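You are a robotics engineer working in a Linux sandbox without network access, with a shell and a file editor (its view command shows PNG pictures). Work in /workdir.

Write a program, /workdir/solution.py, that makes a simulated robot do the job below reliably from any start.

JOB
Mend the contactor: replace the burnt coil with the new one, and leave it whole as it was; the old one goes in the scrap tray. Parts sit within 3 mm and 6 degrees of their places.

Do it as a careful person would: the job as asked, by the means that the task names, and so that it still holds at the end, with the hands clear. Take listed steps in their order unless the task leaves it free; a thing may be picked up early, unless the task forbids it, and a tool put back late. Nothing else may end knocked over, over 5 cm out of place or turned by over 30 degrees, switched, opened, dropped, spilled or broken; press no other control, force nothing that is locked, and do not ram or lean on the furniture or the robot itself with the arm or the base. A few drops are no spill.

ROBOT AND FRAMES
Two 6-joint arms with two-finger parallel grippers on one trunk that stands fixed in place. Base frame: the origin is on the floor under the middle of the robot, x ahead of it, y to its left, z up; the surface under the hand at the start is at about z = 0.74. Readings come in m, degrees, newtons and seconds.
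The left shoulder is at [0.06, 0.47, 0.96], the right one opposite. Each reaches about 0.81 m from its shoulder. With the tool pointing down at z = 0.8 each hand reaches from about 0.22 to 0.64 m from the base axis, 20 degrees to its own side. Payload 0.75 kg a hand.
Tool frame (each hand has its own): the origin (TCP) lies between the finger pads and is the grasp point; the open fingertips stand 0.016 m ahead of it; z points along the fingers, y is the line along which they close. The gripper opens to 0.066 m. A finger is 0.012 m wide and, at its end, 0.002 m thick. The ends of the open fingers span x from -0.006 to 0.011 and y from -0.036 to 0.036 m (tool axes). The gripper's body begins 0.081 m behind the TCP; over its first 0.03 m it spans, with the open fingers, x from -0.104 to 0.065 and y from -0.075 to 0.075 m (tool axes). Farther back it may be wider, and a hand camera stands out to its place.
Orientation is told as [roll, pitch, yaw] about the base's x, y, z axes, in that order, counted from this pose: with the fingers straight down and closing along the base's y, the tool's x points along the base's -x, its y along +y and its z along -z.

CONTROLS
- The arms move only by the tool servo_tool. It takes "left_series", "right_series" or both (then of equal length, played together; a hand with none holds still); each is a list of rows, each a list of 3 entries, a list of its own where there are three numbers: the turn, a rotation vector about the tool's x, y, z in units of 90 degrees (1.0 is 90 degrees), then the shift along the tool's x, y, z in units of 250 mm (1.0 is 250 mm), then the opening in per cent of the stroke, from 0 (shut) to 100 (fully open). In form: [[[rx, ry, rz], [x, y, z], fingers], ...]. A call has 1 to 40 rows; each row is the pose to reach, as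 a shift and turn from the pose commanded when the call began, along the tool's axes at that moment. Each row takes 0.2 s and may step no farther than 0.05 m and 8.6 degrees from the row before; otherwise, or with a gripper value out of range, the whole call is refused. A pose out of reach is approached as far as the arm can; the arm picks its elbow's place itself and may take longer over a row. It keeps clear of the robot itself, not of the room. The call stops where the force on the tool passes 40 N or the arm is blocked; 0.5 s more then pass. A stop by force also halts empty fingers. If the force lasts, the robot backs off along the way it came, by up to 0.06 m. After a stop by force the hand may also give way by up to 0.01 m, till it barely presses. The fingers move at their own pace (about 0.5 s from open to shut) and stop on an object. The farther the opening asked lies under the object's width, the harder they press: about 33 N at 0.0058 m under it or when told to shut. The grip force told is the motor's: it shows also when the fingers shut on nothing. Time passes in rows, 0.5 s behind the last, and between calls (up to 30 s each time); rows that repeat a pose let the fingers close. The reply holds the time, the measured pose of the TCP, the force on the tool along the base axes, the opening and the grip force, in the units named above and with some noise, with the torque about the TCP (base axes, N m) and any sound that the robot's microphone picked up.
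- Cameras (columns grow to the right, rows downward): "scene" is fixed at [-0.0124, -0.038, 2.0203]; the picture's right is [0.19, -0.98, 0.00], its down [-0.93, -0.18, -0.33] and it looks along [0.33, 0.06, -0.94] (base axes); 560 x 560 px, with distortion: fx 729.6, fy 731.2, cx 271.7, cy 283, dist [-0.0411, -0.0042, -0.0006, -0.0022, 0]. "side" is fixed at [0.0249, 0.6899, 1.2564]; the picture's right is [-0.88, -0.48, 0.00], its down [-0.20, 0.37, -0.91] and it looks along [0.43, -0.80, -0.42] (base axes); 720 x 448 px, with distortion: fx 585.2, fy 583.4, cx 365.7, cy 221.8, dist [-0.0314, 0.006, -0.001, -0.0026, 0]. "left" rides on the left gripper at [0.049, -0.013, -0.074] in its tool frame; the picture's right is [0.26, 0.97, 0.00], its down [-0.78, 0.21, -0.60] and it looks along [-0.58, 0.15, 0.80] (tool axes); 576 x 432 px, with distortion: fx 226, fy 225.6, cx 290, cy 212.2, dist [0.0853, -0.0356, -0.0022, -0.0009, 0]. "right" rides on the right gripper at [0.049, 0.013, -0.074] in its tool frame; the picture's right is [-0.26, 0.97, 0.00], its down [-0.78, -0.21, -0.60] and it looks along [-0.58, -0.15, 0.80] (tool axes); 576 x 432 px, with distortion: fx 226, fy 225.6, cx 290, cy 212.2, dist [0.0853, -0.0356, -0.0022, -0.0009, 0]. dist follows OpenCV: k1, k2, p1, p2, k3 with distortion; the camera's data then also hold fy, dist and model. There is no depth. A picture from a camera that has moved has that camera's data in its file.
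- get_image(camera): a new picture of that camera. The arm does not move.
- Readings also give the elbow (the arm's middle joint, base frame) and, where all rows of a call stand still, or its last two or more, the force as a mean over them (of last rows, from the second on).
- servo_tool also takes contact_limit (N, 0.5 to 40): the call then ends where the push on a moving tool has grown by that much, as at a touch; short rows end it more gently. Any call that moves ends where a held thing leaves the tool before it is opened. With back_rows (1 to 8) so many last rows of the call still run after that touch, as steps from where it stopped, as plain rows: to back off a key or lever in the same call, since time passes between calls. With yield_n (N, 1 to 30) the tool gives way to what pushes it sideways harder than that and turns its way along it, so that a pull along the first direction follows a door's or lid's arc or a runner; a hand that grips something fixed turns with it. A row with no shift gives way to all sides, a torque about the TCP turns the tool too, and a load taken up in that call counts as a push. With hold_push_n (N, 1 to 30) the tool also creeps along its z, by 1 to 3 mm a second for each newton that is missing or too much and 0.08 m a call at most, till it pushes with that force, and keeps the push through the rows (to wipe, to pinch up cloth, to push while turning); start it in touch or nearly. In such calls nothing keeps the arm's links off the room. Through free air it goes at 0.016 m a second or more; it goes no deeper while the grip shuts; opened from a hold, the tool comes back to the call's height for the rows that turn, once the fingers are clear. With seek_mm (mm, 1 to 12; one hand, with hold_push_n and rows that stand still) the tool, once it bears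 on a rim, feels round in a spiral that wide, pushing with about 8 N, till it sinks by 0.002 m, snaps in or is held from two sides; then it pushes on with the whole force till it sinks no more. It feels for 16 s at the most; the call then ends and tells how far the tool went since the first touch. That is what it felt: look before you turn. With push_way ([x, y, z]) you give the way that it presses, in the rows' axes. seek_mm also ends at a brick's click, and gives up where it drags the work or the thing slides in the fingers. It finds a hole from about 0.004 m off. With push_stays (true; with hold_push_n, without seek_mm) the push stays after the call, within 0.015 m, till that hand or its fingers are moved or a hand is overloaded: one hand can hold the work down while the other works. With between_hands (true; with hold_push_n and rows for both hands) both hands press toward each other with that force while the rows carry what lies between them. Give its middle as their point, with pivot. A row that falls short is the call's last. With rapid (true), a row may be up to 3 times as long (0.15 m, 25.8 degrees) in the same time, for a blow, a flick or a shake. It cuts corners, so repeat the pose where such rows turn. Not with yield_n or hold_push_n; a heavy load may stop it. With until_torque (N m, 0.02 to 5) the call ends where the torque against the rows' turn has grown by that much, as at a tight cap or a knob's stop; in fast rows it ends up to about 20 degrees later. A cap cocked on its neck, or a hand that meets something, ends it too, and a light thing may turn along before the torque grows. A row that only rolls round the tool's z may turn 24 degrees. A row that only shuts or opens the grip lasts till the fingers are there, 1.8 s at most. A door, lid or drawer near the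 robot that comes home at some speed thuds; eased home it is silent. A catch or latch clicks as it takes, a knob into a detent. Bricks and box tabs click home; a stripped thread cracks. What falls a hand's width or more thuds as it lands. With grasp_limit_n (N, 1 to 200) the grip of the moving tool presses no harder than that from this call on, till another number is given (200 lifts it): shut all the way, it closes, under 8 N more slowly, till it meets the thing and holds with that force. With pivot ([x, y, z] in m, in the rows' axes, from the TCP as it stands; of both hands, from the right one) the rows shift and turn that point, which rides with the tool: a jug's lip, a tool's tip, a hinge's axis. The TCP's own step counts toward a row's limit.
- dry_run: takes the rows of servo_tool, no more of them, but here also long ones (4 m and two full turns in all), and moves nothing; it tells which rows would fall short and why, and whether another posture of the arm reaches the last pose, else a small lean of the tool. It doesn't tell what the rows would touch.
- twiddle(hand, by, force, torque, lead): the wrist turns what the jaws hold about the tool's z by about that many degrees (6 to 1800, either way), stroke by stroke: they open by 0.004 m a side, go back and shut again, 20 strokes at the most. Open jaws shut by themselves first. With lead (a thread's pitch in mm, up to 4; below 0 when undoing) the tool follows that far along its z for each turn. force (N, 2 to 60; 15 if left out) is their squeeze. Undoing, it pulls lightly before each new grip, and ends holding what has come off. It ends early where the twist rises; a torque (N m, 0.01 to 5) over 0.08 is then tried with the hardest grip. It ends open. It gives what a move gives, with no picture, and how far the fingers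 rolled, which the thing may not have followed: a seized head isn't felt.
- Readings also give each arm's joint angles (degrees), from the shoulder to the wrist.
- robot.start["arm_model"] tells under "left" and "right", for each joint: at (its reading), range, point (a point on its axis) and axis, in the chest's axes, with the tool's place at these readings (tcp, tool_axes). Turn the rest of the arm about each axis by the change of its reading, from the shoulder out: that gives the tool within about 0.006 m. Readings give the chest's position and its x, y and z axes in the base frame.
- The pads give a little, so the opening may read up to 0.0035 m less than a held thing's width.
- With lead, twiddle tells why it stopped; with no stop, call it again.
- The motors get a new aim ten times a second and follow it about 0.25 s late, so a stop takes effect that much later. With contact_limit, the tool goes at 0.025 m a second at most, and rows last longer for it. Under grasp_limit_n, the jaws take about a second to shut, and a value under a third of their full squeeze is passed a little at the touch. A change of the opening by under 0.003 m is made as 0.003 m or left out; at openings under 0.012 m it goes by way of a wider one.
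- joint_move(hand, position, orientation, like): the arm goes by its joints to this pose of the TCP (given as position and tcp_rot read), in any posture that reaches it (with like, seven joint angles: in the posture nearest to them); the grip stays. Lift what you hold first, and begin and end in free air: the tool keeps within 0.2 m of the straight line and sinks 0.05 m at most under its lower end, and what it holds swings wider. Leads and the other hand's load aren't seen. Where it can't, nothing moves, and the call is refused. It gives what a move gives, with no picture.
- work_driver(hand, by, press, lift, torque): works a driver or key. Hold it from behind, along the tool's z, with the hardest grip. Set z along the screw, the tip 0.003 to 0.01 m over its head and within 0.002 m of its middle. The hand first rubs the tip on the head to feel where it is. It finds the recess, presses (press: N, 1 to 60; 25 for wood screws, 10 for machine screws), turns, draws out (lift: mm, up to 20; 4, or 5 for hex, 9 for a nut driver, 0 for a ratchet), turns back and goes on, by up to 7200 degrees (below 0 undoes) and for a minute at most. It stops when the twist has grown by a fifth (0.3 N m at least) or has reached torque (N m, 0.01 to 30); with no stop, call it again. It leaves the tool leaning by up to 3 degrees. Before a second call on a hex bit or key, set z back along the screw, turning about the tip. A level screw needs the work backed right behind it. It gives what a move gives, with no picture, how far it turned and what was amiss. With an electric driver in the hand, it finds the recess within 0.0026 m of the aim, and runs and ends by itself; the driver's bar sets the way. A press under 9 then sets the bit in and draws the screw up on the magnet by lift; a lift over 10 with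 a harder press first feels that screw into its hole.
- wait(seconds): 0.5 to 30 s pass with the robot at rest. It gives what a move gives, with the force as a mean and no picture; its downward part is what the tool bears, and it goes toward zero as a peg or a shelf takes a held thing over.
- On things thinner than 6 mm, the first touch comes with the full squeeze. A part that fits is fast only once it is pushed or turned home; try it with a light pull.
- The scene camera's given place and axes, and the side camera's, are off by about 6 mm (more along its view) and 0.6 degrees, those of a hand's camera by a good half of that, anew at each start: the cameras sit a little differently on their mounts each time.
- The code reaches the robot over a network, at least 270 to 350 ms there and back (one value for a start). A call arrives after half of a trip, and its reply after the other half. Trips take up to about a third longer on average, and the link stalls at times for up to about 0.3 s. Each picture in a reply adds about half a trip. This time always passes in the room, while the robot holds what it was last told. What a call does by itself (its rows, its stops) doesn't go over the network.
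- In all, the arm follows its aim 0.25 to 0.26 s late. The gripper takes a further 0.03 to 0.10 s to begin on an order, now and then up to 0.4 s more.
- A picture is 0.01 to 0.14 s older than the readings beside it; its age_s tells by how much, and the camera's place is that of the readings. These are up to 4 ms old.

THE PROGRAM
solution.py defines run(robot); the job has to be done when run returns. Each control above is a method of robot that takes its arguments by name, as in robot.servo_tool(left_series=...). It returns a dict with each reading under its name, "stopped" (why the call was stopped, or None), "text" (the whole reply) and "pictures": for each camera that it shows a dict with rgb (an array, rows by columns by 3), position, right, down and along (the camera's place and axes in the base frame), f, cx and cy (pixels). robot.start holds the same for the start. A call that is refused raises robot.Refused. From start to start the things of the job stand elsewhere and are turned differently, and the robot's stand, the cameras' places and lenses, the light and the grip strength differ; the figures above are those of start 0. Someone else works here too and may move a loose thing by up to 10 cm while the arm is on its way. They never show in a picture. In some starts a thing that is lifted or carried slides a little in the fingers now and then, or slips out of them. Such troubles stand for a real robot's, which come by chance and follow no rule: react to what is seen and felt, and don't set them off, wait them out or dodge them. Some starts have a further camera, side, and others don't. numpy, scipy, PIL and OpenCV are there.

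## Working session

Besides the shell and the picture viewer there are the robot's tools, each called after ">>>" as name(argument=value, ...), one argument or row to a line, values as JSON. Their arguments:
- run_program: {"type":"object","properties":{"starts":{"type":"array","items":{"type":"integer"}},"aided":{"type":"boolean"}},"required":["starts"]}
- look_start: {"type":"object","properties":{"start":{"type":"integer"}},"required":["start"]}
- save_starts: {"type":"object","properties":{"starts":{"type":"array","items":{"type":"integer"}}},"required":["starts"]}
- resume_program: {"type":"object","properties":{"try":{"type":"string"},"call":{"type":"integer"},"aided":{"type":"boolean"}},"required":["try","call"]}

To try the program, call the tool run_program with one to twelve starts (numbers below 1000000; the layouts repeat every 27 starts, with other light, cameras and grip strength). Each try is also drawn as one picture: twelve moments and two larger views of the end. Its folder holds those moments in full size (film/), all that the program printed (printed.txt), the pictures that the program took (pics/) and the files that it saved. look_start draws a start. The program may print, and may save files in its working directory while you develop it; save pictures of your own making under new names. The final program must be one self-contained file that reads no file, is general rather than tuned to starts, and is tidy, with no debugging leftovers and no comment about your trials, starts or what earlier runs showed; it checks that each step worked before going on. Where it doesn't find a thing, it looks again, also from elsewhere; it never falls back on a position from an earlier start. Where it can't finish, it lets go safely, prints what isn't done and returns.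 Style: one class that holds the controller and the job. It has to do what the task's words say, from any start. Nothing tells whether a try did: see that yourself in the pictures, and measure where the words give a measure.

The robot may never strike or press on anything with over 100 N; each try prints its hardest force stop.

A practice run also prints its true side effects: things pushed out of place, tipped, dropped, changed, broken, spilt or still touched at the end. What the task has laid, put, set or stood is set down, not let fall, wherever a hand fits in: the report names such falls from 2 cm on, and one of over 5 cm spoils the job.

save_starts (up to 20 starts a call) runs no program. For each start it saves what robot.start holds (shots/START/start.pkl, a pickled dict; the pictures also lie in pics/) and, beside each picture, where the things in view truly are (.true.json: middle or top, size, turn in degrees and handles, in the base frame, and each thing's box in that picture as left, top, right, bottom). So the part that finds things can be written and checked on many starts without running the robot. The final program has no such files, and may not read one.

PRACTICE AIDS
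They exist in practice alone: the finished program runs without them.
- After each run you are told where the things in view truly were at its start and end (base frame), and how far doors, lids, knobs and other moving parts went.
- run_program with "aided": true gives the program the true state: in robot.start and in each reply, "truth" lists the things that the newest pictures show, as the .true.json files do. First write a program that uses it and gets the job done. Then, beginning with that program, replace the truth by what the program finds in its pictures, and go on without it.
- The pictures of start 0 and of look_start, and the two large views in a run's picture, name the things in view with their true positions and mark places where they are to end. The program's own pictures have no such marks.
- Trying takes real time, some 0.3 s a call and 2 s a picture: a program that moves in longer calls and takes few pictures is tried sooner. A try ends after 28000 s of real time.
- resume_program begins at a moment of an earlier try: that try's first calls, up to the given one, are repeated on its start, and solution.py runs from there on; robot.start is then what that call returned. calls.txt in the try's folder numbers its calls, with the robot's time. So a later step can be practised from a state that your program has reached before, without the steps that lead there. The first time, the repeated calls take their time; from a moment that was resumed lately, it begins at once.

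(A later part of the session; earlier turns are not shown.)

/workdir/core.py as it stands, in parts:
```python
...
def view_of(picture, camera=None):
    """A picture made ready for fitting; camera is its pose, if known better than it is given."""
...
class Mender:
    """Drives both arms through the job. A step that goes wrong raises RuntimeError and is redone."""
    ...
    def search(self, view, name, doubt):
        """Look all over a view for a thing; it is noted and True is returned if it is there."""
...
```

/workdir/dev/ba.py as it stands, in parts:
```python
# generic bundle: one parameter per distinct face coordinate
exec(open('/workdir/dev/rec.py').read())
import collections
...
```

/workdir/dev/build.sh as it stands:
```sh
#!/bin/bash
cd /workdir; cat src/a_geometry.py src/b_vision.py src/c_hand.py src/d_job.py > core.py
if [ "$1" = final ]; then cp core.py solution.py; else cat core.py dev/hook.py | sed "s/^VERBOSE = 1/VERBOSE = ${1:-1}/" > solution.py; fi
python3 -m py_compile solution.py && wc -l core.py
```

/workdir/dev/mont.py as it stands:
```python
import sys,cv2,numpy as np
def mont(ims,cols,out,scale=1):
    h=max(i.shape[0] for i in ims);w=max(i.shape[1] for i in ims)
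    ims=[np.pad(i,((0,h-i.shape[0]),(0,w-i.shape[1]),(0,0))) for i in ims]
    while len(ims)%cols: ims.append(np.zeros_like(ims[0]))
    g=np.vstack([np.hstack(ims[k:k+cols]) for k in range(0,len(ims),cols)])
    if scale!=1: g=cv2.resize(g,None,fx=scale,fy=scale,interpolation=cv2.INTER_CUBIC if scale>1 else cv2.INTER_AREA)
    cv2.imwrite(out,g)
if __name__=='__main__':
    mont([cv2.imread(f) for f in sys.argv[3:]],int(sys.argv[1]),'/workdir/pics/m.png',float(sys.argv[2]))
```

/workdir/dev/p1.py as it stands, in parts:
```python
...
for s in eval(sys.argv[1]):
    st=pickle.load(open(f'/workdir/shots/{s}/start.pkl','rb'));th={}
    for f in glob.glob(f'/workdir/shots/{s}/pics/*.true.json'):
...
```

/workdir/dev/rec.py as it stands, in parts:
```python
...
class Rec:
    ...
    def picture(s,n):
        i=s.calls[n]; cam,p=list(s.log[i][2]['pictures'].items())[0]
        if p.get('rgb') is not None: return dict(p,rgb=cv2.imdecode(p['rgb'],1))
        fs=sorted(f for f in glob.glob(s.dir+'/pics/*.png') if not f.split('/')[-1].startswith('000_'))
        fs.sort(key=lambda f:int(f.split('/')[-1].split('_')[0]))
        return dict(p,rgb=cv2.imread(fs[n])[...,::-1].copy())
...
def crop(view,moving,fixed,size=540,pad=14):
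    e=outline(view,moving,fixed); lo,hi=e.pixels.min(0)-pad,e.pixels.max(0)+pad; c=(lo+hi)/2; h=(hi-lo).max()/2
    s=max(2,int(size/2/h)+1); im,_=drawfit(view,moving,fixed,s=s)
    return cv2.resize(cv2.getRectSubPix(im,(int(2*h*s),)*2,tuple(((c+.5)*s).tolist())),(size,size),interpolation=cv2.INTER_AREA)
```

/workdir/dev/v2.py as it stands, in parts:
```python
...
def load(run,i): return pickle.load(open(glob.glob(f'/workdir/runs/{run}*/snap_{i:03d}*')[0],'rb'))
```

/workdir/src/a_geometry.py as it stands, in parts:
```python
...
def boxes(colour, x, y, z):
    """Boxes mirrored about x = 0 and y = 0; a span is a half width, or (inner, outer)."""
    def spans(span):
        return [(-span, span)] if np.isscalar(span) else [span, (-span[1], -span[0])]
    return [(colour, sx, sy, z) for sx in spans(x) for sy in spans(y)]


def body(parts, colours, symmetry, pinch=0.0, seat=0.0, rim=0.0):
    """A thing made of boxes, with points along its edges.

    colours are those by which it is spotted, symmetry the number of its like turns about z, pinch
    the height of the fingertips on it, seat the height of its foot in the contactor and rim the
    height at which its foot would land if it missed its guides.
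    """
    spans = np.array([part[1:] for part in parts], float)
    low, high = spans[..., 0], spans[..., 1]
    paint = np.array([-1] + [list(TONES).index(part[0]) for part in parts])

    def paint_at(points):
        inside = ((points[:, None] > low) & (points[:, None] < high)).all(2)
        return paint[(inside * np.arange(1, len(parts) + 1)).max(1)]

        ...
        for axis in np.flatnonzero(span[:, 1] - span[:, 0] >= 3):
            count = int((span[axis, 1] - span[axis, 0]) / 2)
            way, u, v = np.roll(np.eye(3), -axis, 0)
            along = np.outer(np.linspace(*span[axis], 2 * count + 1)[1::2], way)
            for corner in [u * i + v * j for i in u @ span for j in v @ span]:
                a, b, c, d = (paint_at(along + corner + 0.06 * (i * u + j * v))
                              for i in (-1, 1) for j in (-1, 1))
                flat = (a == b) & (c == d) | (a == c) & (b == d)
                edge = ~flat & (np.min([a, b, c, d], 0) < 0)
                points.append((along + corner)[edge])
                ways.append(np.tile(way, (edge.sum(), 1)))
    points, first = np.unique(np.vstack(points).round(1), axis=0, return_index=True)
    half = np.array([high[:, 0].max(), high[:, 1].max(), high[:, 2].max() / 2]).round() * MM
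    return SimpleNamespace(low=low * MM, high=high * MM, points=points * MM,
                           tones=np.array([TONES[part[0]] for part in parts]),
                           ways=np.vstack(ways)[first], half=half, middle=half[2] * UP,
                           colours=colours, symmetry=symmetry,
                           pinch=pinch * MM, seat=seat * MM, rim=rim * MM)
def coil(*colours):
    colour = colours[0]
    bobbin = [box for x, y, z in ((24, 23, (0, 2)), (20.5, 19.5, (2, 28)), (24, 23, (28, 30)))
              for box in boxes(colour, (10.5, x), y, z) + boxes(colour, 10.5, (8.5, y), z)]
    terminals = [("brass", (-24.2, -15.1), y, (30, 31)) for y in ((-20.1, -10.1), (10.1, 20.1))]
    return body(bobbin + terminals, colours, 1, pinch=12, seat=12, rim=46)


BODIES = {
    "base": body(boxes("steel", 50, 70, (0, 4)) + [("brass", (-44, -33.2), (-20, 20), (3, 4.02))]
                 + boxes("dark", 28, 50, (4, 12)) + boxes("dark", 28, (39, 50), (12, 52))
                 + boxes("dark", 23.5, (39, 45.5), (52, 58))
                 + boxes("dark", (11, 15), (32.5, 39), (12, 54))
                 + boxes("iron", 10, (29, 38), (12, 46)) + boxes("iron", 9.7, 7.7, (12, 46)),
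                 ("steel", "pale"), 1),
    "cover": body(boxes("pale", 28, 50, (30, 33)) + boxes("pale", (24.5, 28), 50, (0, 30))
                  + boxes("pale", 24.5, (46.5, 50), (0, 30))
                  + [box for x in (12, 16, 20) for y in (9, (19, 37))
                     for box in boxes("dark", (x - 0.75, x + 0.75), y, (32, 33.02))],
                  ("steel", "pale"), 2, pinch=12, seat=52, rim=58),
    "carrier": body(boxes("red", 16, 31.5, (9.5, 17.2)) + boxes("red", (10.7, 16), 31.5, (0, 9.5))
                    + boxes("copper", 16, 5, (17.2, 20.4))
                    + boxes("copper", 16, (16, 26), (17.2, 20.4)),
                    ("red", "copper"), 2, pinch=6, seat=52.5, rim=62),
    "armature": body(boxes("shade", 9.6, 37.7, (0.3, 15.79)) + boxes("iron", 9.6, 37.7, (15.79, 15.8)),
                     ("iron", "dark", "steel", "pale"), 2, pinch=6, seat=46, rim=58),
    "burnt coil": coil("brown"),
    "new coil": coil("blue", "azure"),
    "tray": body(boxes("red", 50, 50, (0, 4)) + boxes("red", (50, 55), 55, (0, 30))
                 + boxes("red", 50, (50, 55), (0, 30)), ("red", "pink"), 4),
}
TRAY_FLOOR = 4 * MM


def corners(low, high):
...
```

View /workdir/pics/m.png

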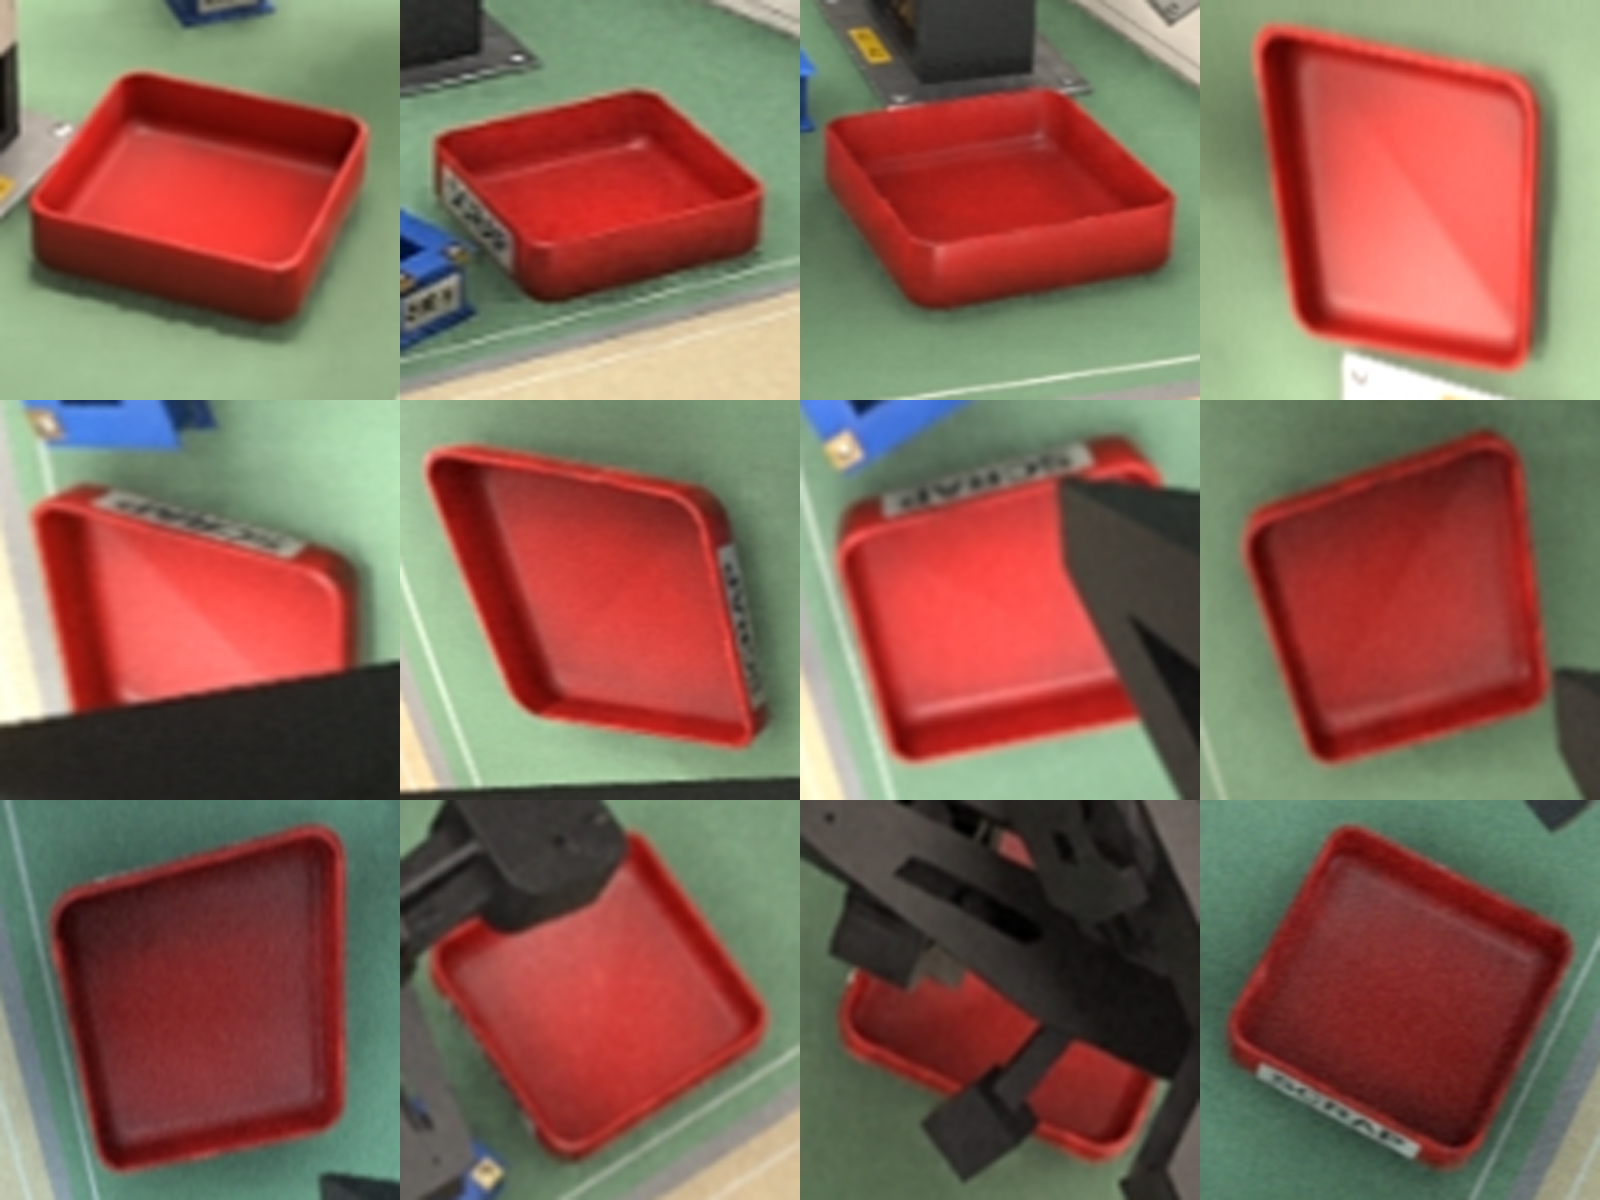

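```bash
cd /workdir && python3 - <<'E'
p='src/a_geometry.py';s=open(p).read()
s=s.replace('def body(parts, colours, symmetry, pinch=0.0, seat=0.0, rim=0.0):','def body(parts, colours, symmetry, pinch=0.0, seat=0.0, rim=0.0, rounded=np.inf):')
s=s.replace('''    height at which its foot would land if it missed its guides.
''','''    height at which its foot would land if it missed its guides. Corners are rounded off from
    that far out on.
''')
s=s.replace('''                edge = ~flat & (np.min([a, b, c, d], 0) < 0)
''','''                straight = np.abs(along + corner)[:, :2].min(1) < rounded
                edge = straight & ~flat & (np.min([a, b, c, d], 0) < 0)
''')
a=s.index('BODIES = {');b=s.index('TRAY_FLOOR =')
s=s[:a]+'''BODIES = {
    "base": body(boxes("steel", 50, 70, (0, 4)) + [("brass", (-44.1, -33.4), (-20, 20), (3, 4.02))]
                 + boxes("dark", 28, 50.1, (4, 12)) + boxes("dark", 28, (39, 50.1), (12, 52))
                 + boxes("dark", 23.5, (39, 45.7), (52, 57.7))
                 + boxes("dark", (11, 15.3), (32.5, 39), (12, 54))
                 + boxes("iron", 10, (29.3, 38), (12, 46.1)) + boxes("iron", 9.6, 7.5, (12, 46.1)),
                 ("steel", "pale"), 1),
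    "cover": body(boxes("pale", 28, 50, (30, 33)) + boxes("pale", (24.5, 28), 50, (0, 30))
                  + boxes("pale", 24.5, (46.5, 50), (0, 30))
                  + [box for x in (12.1, 16.2, 20.2) for y in (9, (19, 37))
                     for box in boxes("dark", (x - 0.8, x + 0.8), y, (32, 33.02))],
                  ("steel", "pale"), 2, pinch=12, seat=52, rim=58),
    "carrier": body(boxes("red", 16, 31.3, (9, 17.5)) + boxes("red", (10.8, 16), 31.3, (0, 9))
                    + [box for y in (5, (16, 25.6)) for box in boxes("red", 16, y, (17.5, 20.49))
                       + boxes("copper", 16, y, (20.49, 20.5))],
                    ("red", "copper"), 2, pinch=6, seat=53, rim=62),
    "armature": body(boxes("shade", 9.7, 37.7, (0.2, 15.79)) + boxes("iron", 9.7, 37.7, (15.79, 15.8)),
                     ("iron", "dark", "steel", "pale"), 2, pinch=6, seat=46.1, rim=58),
    "burnt coil": coil("brown"),
    "new coil": coil("blue", "azure"),
    "tray": body(boxes("red", 51.5, 51.5, (0, 4)) + boxes("red", (51.4, 51.5), 51.5, (4, 30))
                 + boxes("red", 51.5, (51.4, 51.5), (4, 30))
                 + boxes("red", (51.5, 55), 55, (29.99, 30)) + boxes("red", 55, (51.5, 55), (29.99, 30)),
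                 ("red", "pink"), 4, rounded=44),
}
'''+s[b:]
s=s.replace("((24, 23, (0, 2)), (20.5, 19.5, (2, 28)), (24, 23, (28, 30)))","((24, 23, (0.3, 2.3)), (20.6, 19.5, (2.3, 28)), (24, 23, (28, 30)))")
s=s.replace('''(-24.2, -15.1), y, (30, 31)) for y in ((-20.1, -10.1), (10.1, 20.1))''','''(-24.2, -15.1), y, (30, 31.2)) for y in ((-20, -10.2), (10.2, 20))''')
open(p,'w').write(s)
E
dev/build.sh 2; sed -i "s/('tray','z',30.0):.05/('tray','z',30.0):.05,('base','y',50.1):.2/" dev/fixed.txt; python3 dev/ba.py "base,cover,carrier,armature,burnt coil,new coil,tray" 009_start4 009_start0 & python3 dev/v1.py | tail -27; wait; python3 -c "
exec(open('core.py').read())
for n,b in BODIES.items(): print(n,b.half,len(b.points))"
```

```text
1086 core.py
117 views, mean score 0.8261742671971882
('armature', 'seat') 46.1->46.46(0.36)
('armature', 'x') 9.7->9.68(0.05)
('armature', 'y') 37.7->37.77(0.10)
('armature', 'z') 0.2->-0.18(0.60)  15.8->15.80(0.05)
('base', 'x') 9.6->9.41(0.12)  10.0->10.05(0.09)  11.0->10.96(0.19)  15.3->15.50(0.16)  23.5->23.53(0.10)  28.0->27.86(0.05)  33.4->33.45(0.08)  44.1->44.11(0.08)  50.0->49.85(0.06)
('base', 'y') 7.5->7.26(0.22)  20.0->19.92(0.09)  29.3->29.48(0.12)  32.5->32.51(0.18)  38.0->38.10(0.14)  39.0->39.08(0.07)  45.7->45.81(0.08)  50.1->50.20(0.07)  70.0->70.07(0.07)
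('base', 'z') 0.0->0.43(0.81)  4.0->4.00(0.05)  12.0->11.91(0.37)  46.1->46.33(0.26)  52.0->51.93(0.20)  54.0->53.91(0.35)  57.7->57.51(0.18)
('carrier', 'seat') 53.0->53.35(0.44)
('carrier', 'x') 10.8->10.85(0.22)  16.0->16.02(0.06)
('carrier', 'y') 5.0->5.10(0.07)  16.0->16.06(0.09)  25.6->26.07(0.11)  31.3->31.11(0.13)
('carrier', 'z') 0.0->0.00(0.05)  9.0->8.43(0.43)  17.5->17.73(0.40)  20.5->20.55(0.40)
('coil', 'seat') 12.0->12.25(0.23)
('coil', 'x') 10.5->10.44(0.10)  15.1->15.13(0.08)  20.6->20.73(0.19)  24.0->23.97(0.05)  24.2->24.28(0.10)
('coil', 'y') 8.5->8.48(0.10)  10.2->10.32(0.10)  19.5->19.36(0.25)  20.0->19.87(0.10)  23.0->23.00(0.06)
('coil', 'z') 0.3->0.70(0.34)  2.3->2.64(0.34)  28.0->28.10(0.28)  30.0->29.99(0.09)  31.2->31.37(0.23)
('cover', 'seat') 52.00000000000001->51.95(0.35)
('cover', 'x') 11.3->11.39(0.06)  12.9->12.89(0.06)  15.4->15.42(0.06)  17.0->16.94(0.06)  19.4->19.46(0.06)  21.0->20.98(0.06)  28.0->27.96(0.06)
('cover', 'y') 50.0->50.06(0.08)
('cover', 'z') 0.0->-0.31(0.37)  33.0->33.00(0.09)
('tray', 'x') 51.4->51.53(0.48)  51.5->51.53(0.48)
('tray', 'y') 51.4->51.39(0.48)  51.5->51.40(0.48)
('tray', 'z') 4.0->4.01(0.76)  30.0->30.00(0.05)
base y50.1 z4.0 n=17 m=0.06; base y39.0 z57.7 n=11 m=0.49; base y45.7 z57.7 n=12 m=0.66; carrier y25.6 z20.5 n=8 m=0.59; armature x9.7 z15.8 n=17 m=0.82; coil y23.0 z30.0 n=14 m=0.85; coil y23.0 z28.0 n=4 m=0.52; base y50.1 z52.0 n=13 m=0.86; base x28.0 y50.1 n=11 m=0.87; coil x24.0 z30.0 n=15 m=0.91; cover x28.0 z33.0 n=16 m=0.92; coil x24.0 z2.3 n=3 m=0.59; armature x9.7 z0.2 n=6 m=0.78; armature y37.7 z0.2 n=2 m=0.38; base y32.5 z54.0 n=2 m=0.36; armature y37.7 z15.8 n=6 m=0.80; cover x28.0 y50.0 n=3 m=0.60; coil y19.5 z2.3 n=1 m=0.27; carrier y31.3 z17.5 n=5 m=0.78; armature x9.7 y37.7 n=2 m=0.57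; carrier y25.6 z17.5 n=1 m=0.12; coil y8.5 z0.3 n=1 m=0.27; base x11.0 z54.0 n=1 m=0.29; base x11.0 y32.5 n=1 m=0.18
 0 | 0.72  397     5   -18  -0.0 | 0.69  144     2   -17   3.4 | 0.59  150     4   -19  -0.4 6.7
 1 | 0.67  397    -9    24  -0.5 | 0.62  161    -9    14  -0.3 | 0.51  157   -10    21  -1.2 7.0
 2 | 0.82  374     4    17  -0.1 | 0.31  179    -8    23 -34.1 | 0.90  192     5    16  -0.4 5.3
 3 | 0.91  417    12     7   0.7 | 0.50  201    15    10   1.7 | 0.87  168    12     5   0.4 6.5
 4 | 0.67  403    -8     4   0.0 | 0.41   98   303    57   0.9 | 0.78  142    -7     3  -3.2 6.8
 5 | 0.57  364     6    16   0.1 | 0.59  186    10    16   0.4 | 0.84  161     5    16   0.9 6.6
 6 | 0.74  326    11     5  -0.3 | 0.60  199    12     8   0.7 | 0.81  164    10     6  -0.3 5.9
 7 | 0.87  410    -4   -10   0.0 | 0.51  179    -3   -10   0.1 | 0.84  154    -4    -9  -2.0 7.2
 8 | 0.63  388    -6   -16  -0.2 | 0.48  148    -7   -13  -0.5 | 0.79  142    -7   -15   0.8 5.8
 9 | 0.58  467     8   -13   0.4 | 0.75  169     9    -8  -0.1 | 0.80  156     8   -14   0.4 6.7
10 | 0.71  468     9    15   0.9 | 0.45  168    12    24   4.9 | 0.82  149     9    12   1.9 7.1
11 | 0.68  385     5   -17  -0.6 | 0.66  144     7   -12  -0.6 | 0.85  122     3   -16  -0.7 6.7
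12 | 0.67  424    -7    -3  -0.4 | 0.85  184    -8    -2  -0.2 | 0.86  141    -9    -2  -0.6 6.1
13 | 0.77  374    -4     7   0.4 | 0.55  170    -7     6   5.2 | 0.73  161    -3     6   0.1 6.2
14 | 0.31  279   -16   -15 -89.1 | 0.43  183    12     8  -0.4 | 0.85  159    -2     6   0.2 6.1
15 | 0.33  425    -1   -30 -179.7 | 0.79  161    -2     2   0.7 | 0.87  149    -1    -5  -0.3 6.8
16 | 0.62  396    -3    -8  -0.4 | 0.65  152    -5     1   2.7 | 0.81  163    -5    -8  -0.0 7.2
17 | 0.71  499    -3     1  -0.0 | 0.51  166    -6    -1  -0.3 | 0.91  170    -5     2  -0.0 6.5
18 | 0.70  415    -2   -10   0.4 | 0.66  168    -1    -6   0.3 | 0.86  150    -1    -9  -0.2 7.1
19 | 0.76  423     6     5   0.7 | 0.73  136     8     8   0.7 | 0.77  133     6     7  -0.3 7.4
20 | 0.58  423     0    -4   0.6 | 0.35  139   -39    36  -0.8 | 0.88  135    -0    -3   1.1 6.6
21 | 0.70  357    -6    16  -0.7 | 0.45  176   -21    28  -1.8 | 0.84  180    -7    18  -0.6 6.9
22 | 0.71  364     5    -3  -1.5 | 0.56  166     3    -6  -1.2 | 0.65  133     2    -3  -0.9 7.1
23 | 0.77  343     4     0  -0.6 | 0.49   95   340    80 -10.2 | 0.89  201     4     2  -0.9 7.2
24 | 0.48  438    -0    -5   0.1 | 0.49  150     0    -5   1.1 | 0.80  173     0    -4  -1.3 7.1
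25 | 0.70  444     6    -1  -0.3 | 0.55  121    -2     4  -3.8 | 0.83  133     4    -2  -0.1 7.2
26 | 0.63  448    -5    -7   0.3 | 0.49  150    -4    -0   0.4 | 0.74  146    -3    -8  -1.1 5.9
base [0.05  0.07  0.029] 2044
cover [0.028 0.05  0.017] 1036
carrier [0.016 0.031 0.01 ] 544
armature [0.01  0.038 0.008] 212
burnt coil [0.024 0.023 0.016] 752
new coil [0.024 0.023 0.016] 752
tray [0.055 0.055 0.015] 840
```

```bash
cd /workdir && cat > dev/v3.py <<'E'
exec(open('/workdir/dev/rec.py').read())
name=sys.argv[1];ims=[]
for s in map(int,sys.argv[2:]):
    st=pickle.load(open(f'/workdir/shots/{s}/start.pkl','rb'));v=view_of(st['pictures']['scene'])
    m=Mender.__new__(Mender);m.arms=[];m.things={};fs=[];_f=fit
    def fit(*a):
        r=_f(*a);fs.append(r);return r
    m.search(v,name,np.zeros((0,6)));fit=_f
    g=max(filter(None,fs),key=lambda f:f.evidence)
    im=crop(v,g.poses,{});cv2.putText(im,f'{s} {g.score:.2f} {g.surprise:.1f}',(5,20),0,.6,(255,255,255),2); ims.append(im)
mont(ims,3,'/workdir/pics/m.png')
E
python3 dev/v3.py tray 1 3 5 8 10 13 16 24 26
```

```text
(no output)
```

View /workdir/pics/m.png

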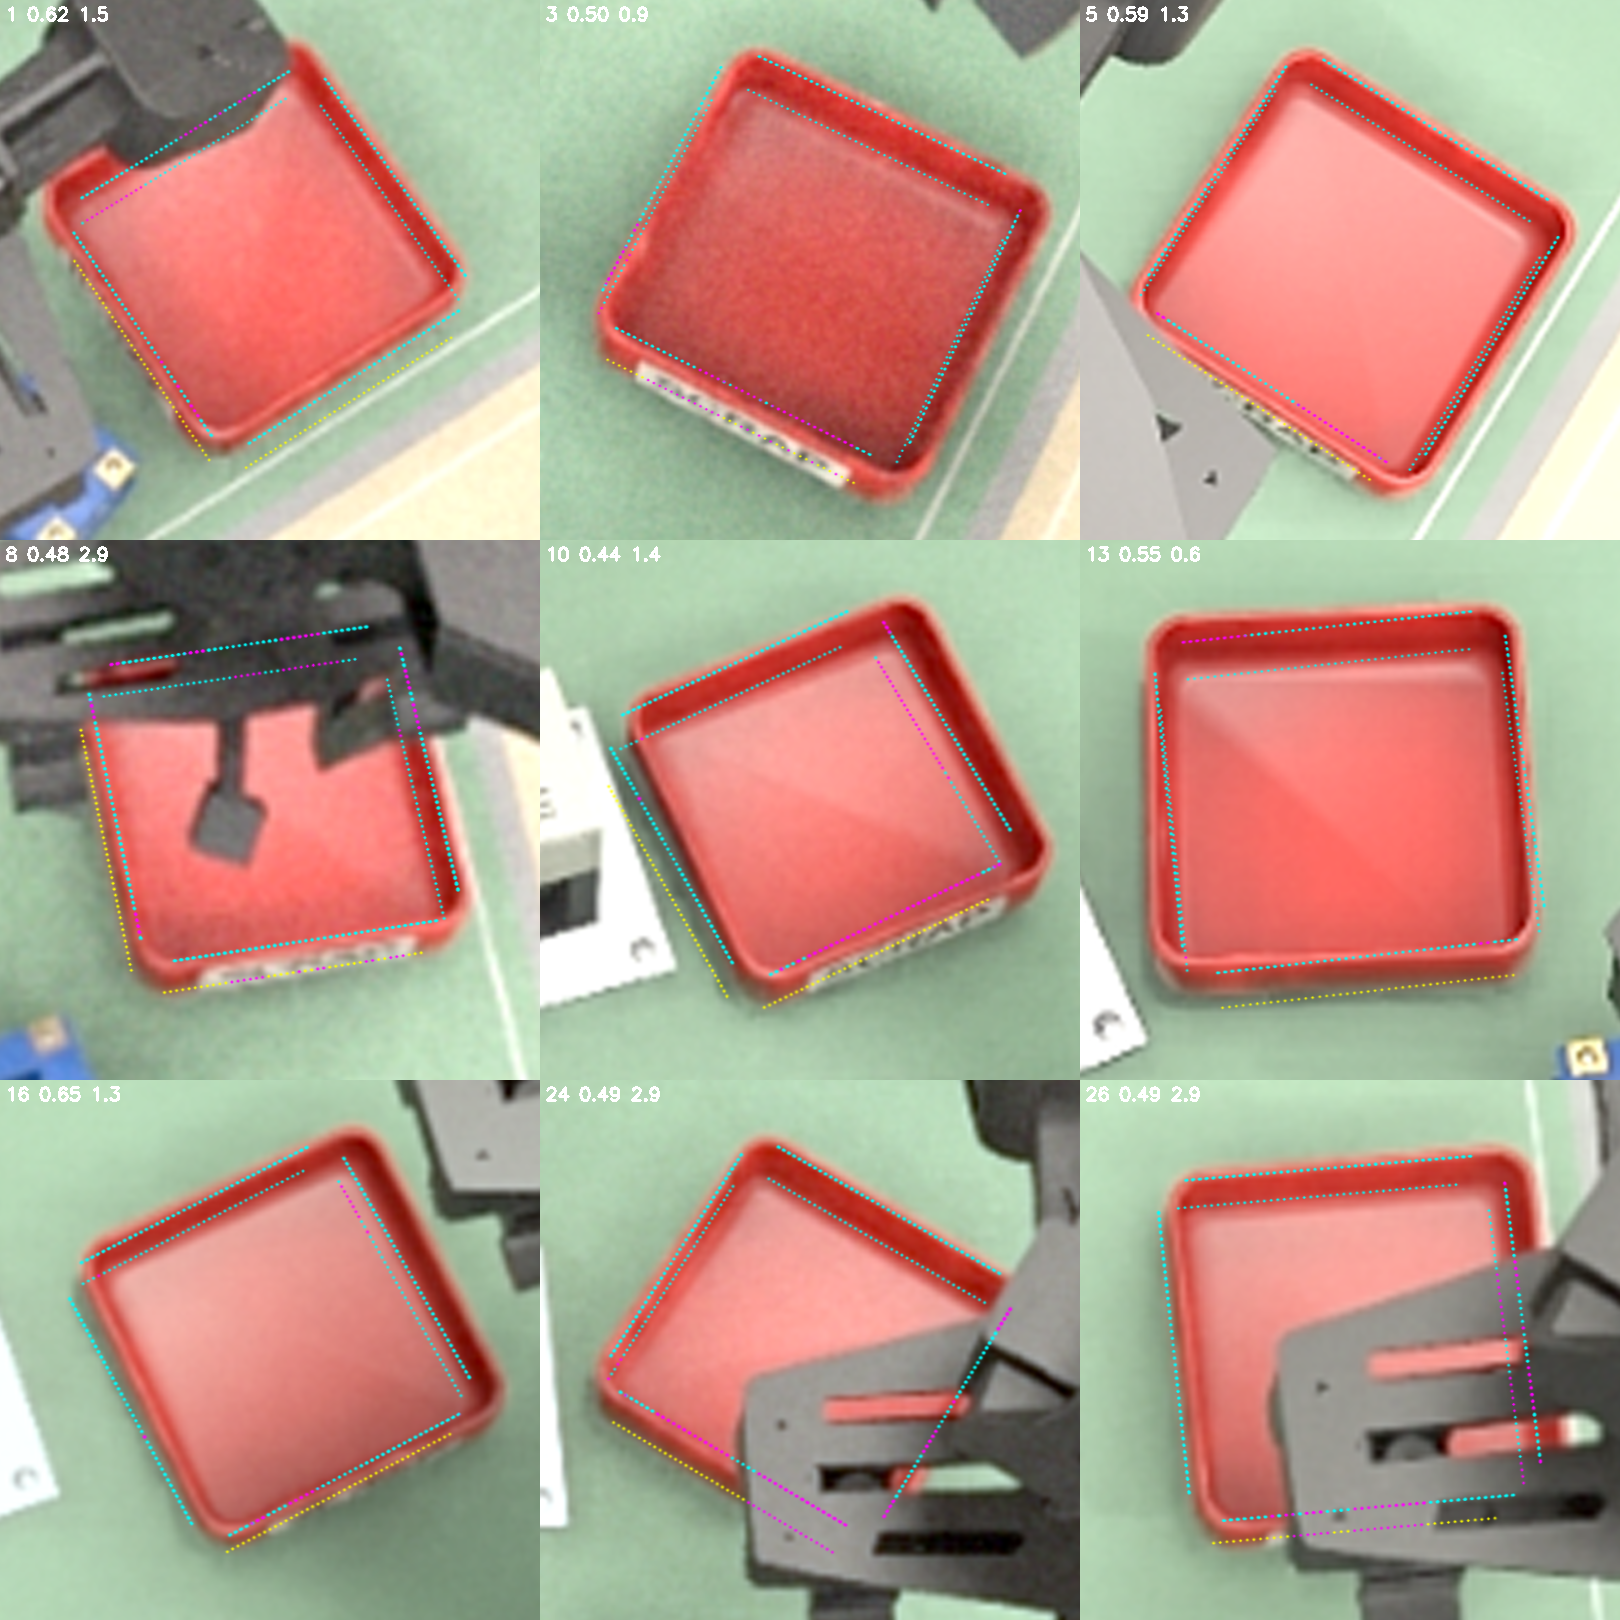

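```bash
cd /workdir && sed -i 's/(29.99, 30)/(29.9, 30)/g' src/a_geometry.py && dev/build.sh 2 && python3 dev/v3.py tray 1 3 5 8 10 13 16 24 26
```

```text
1086 core.py
```

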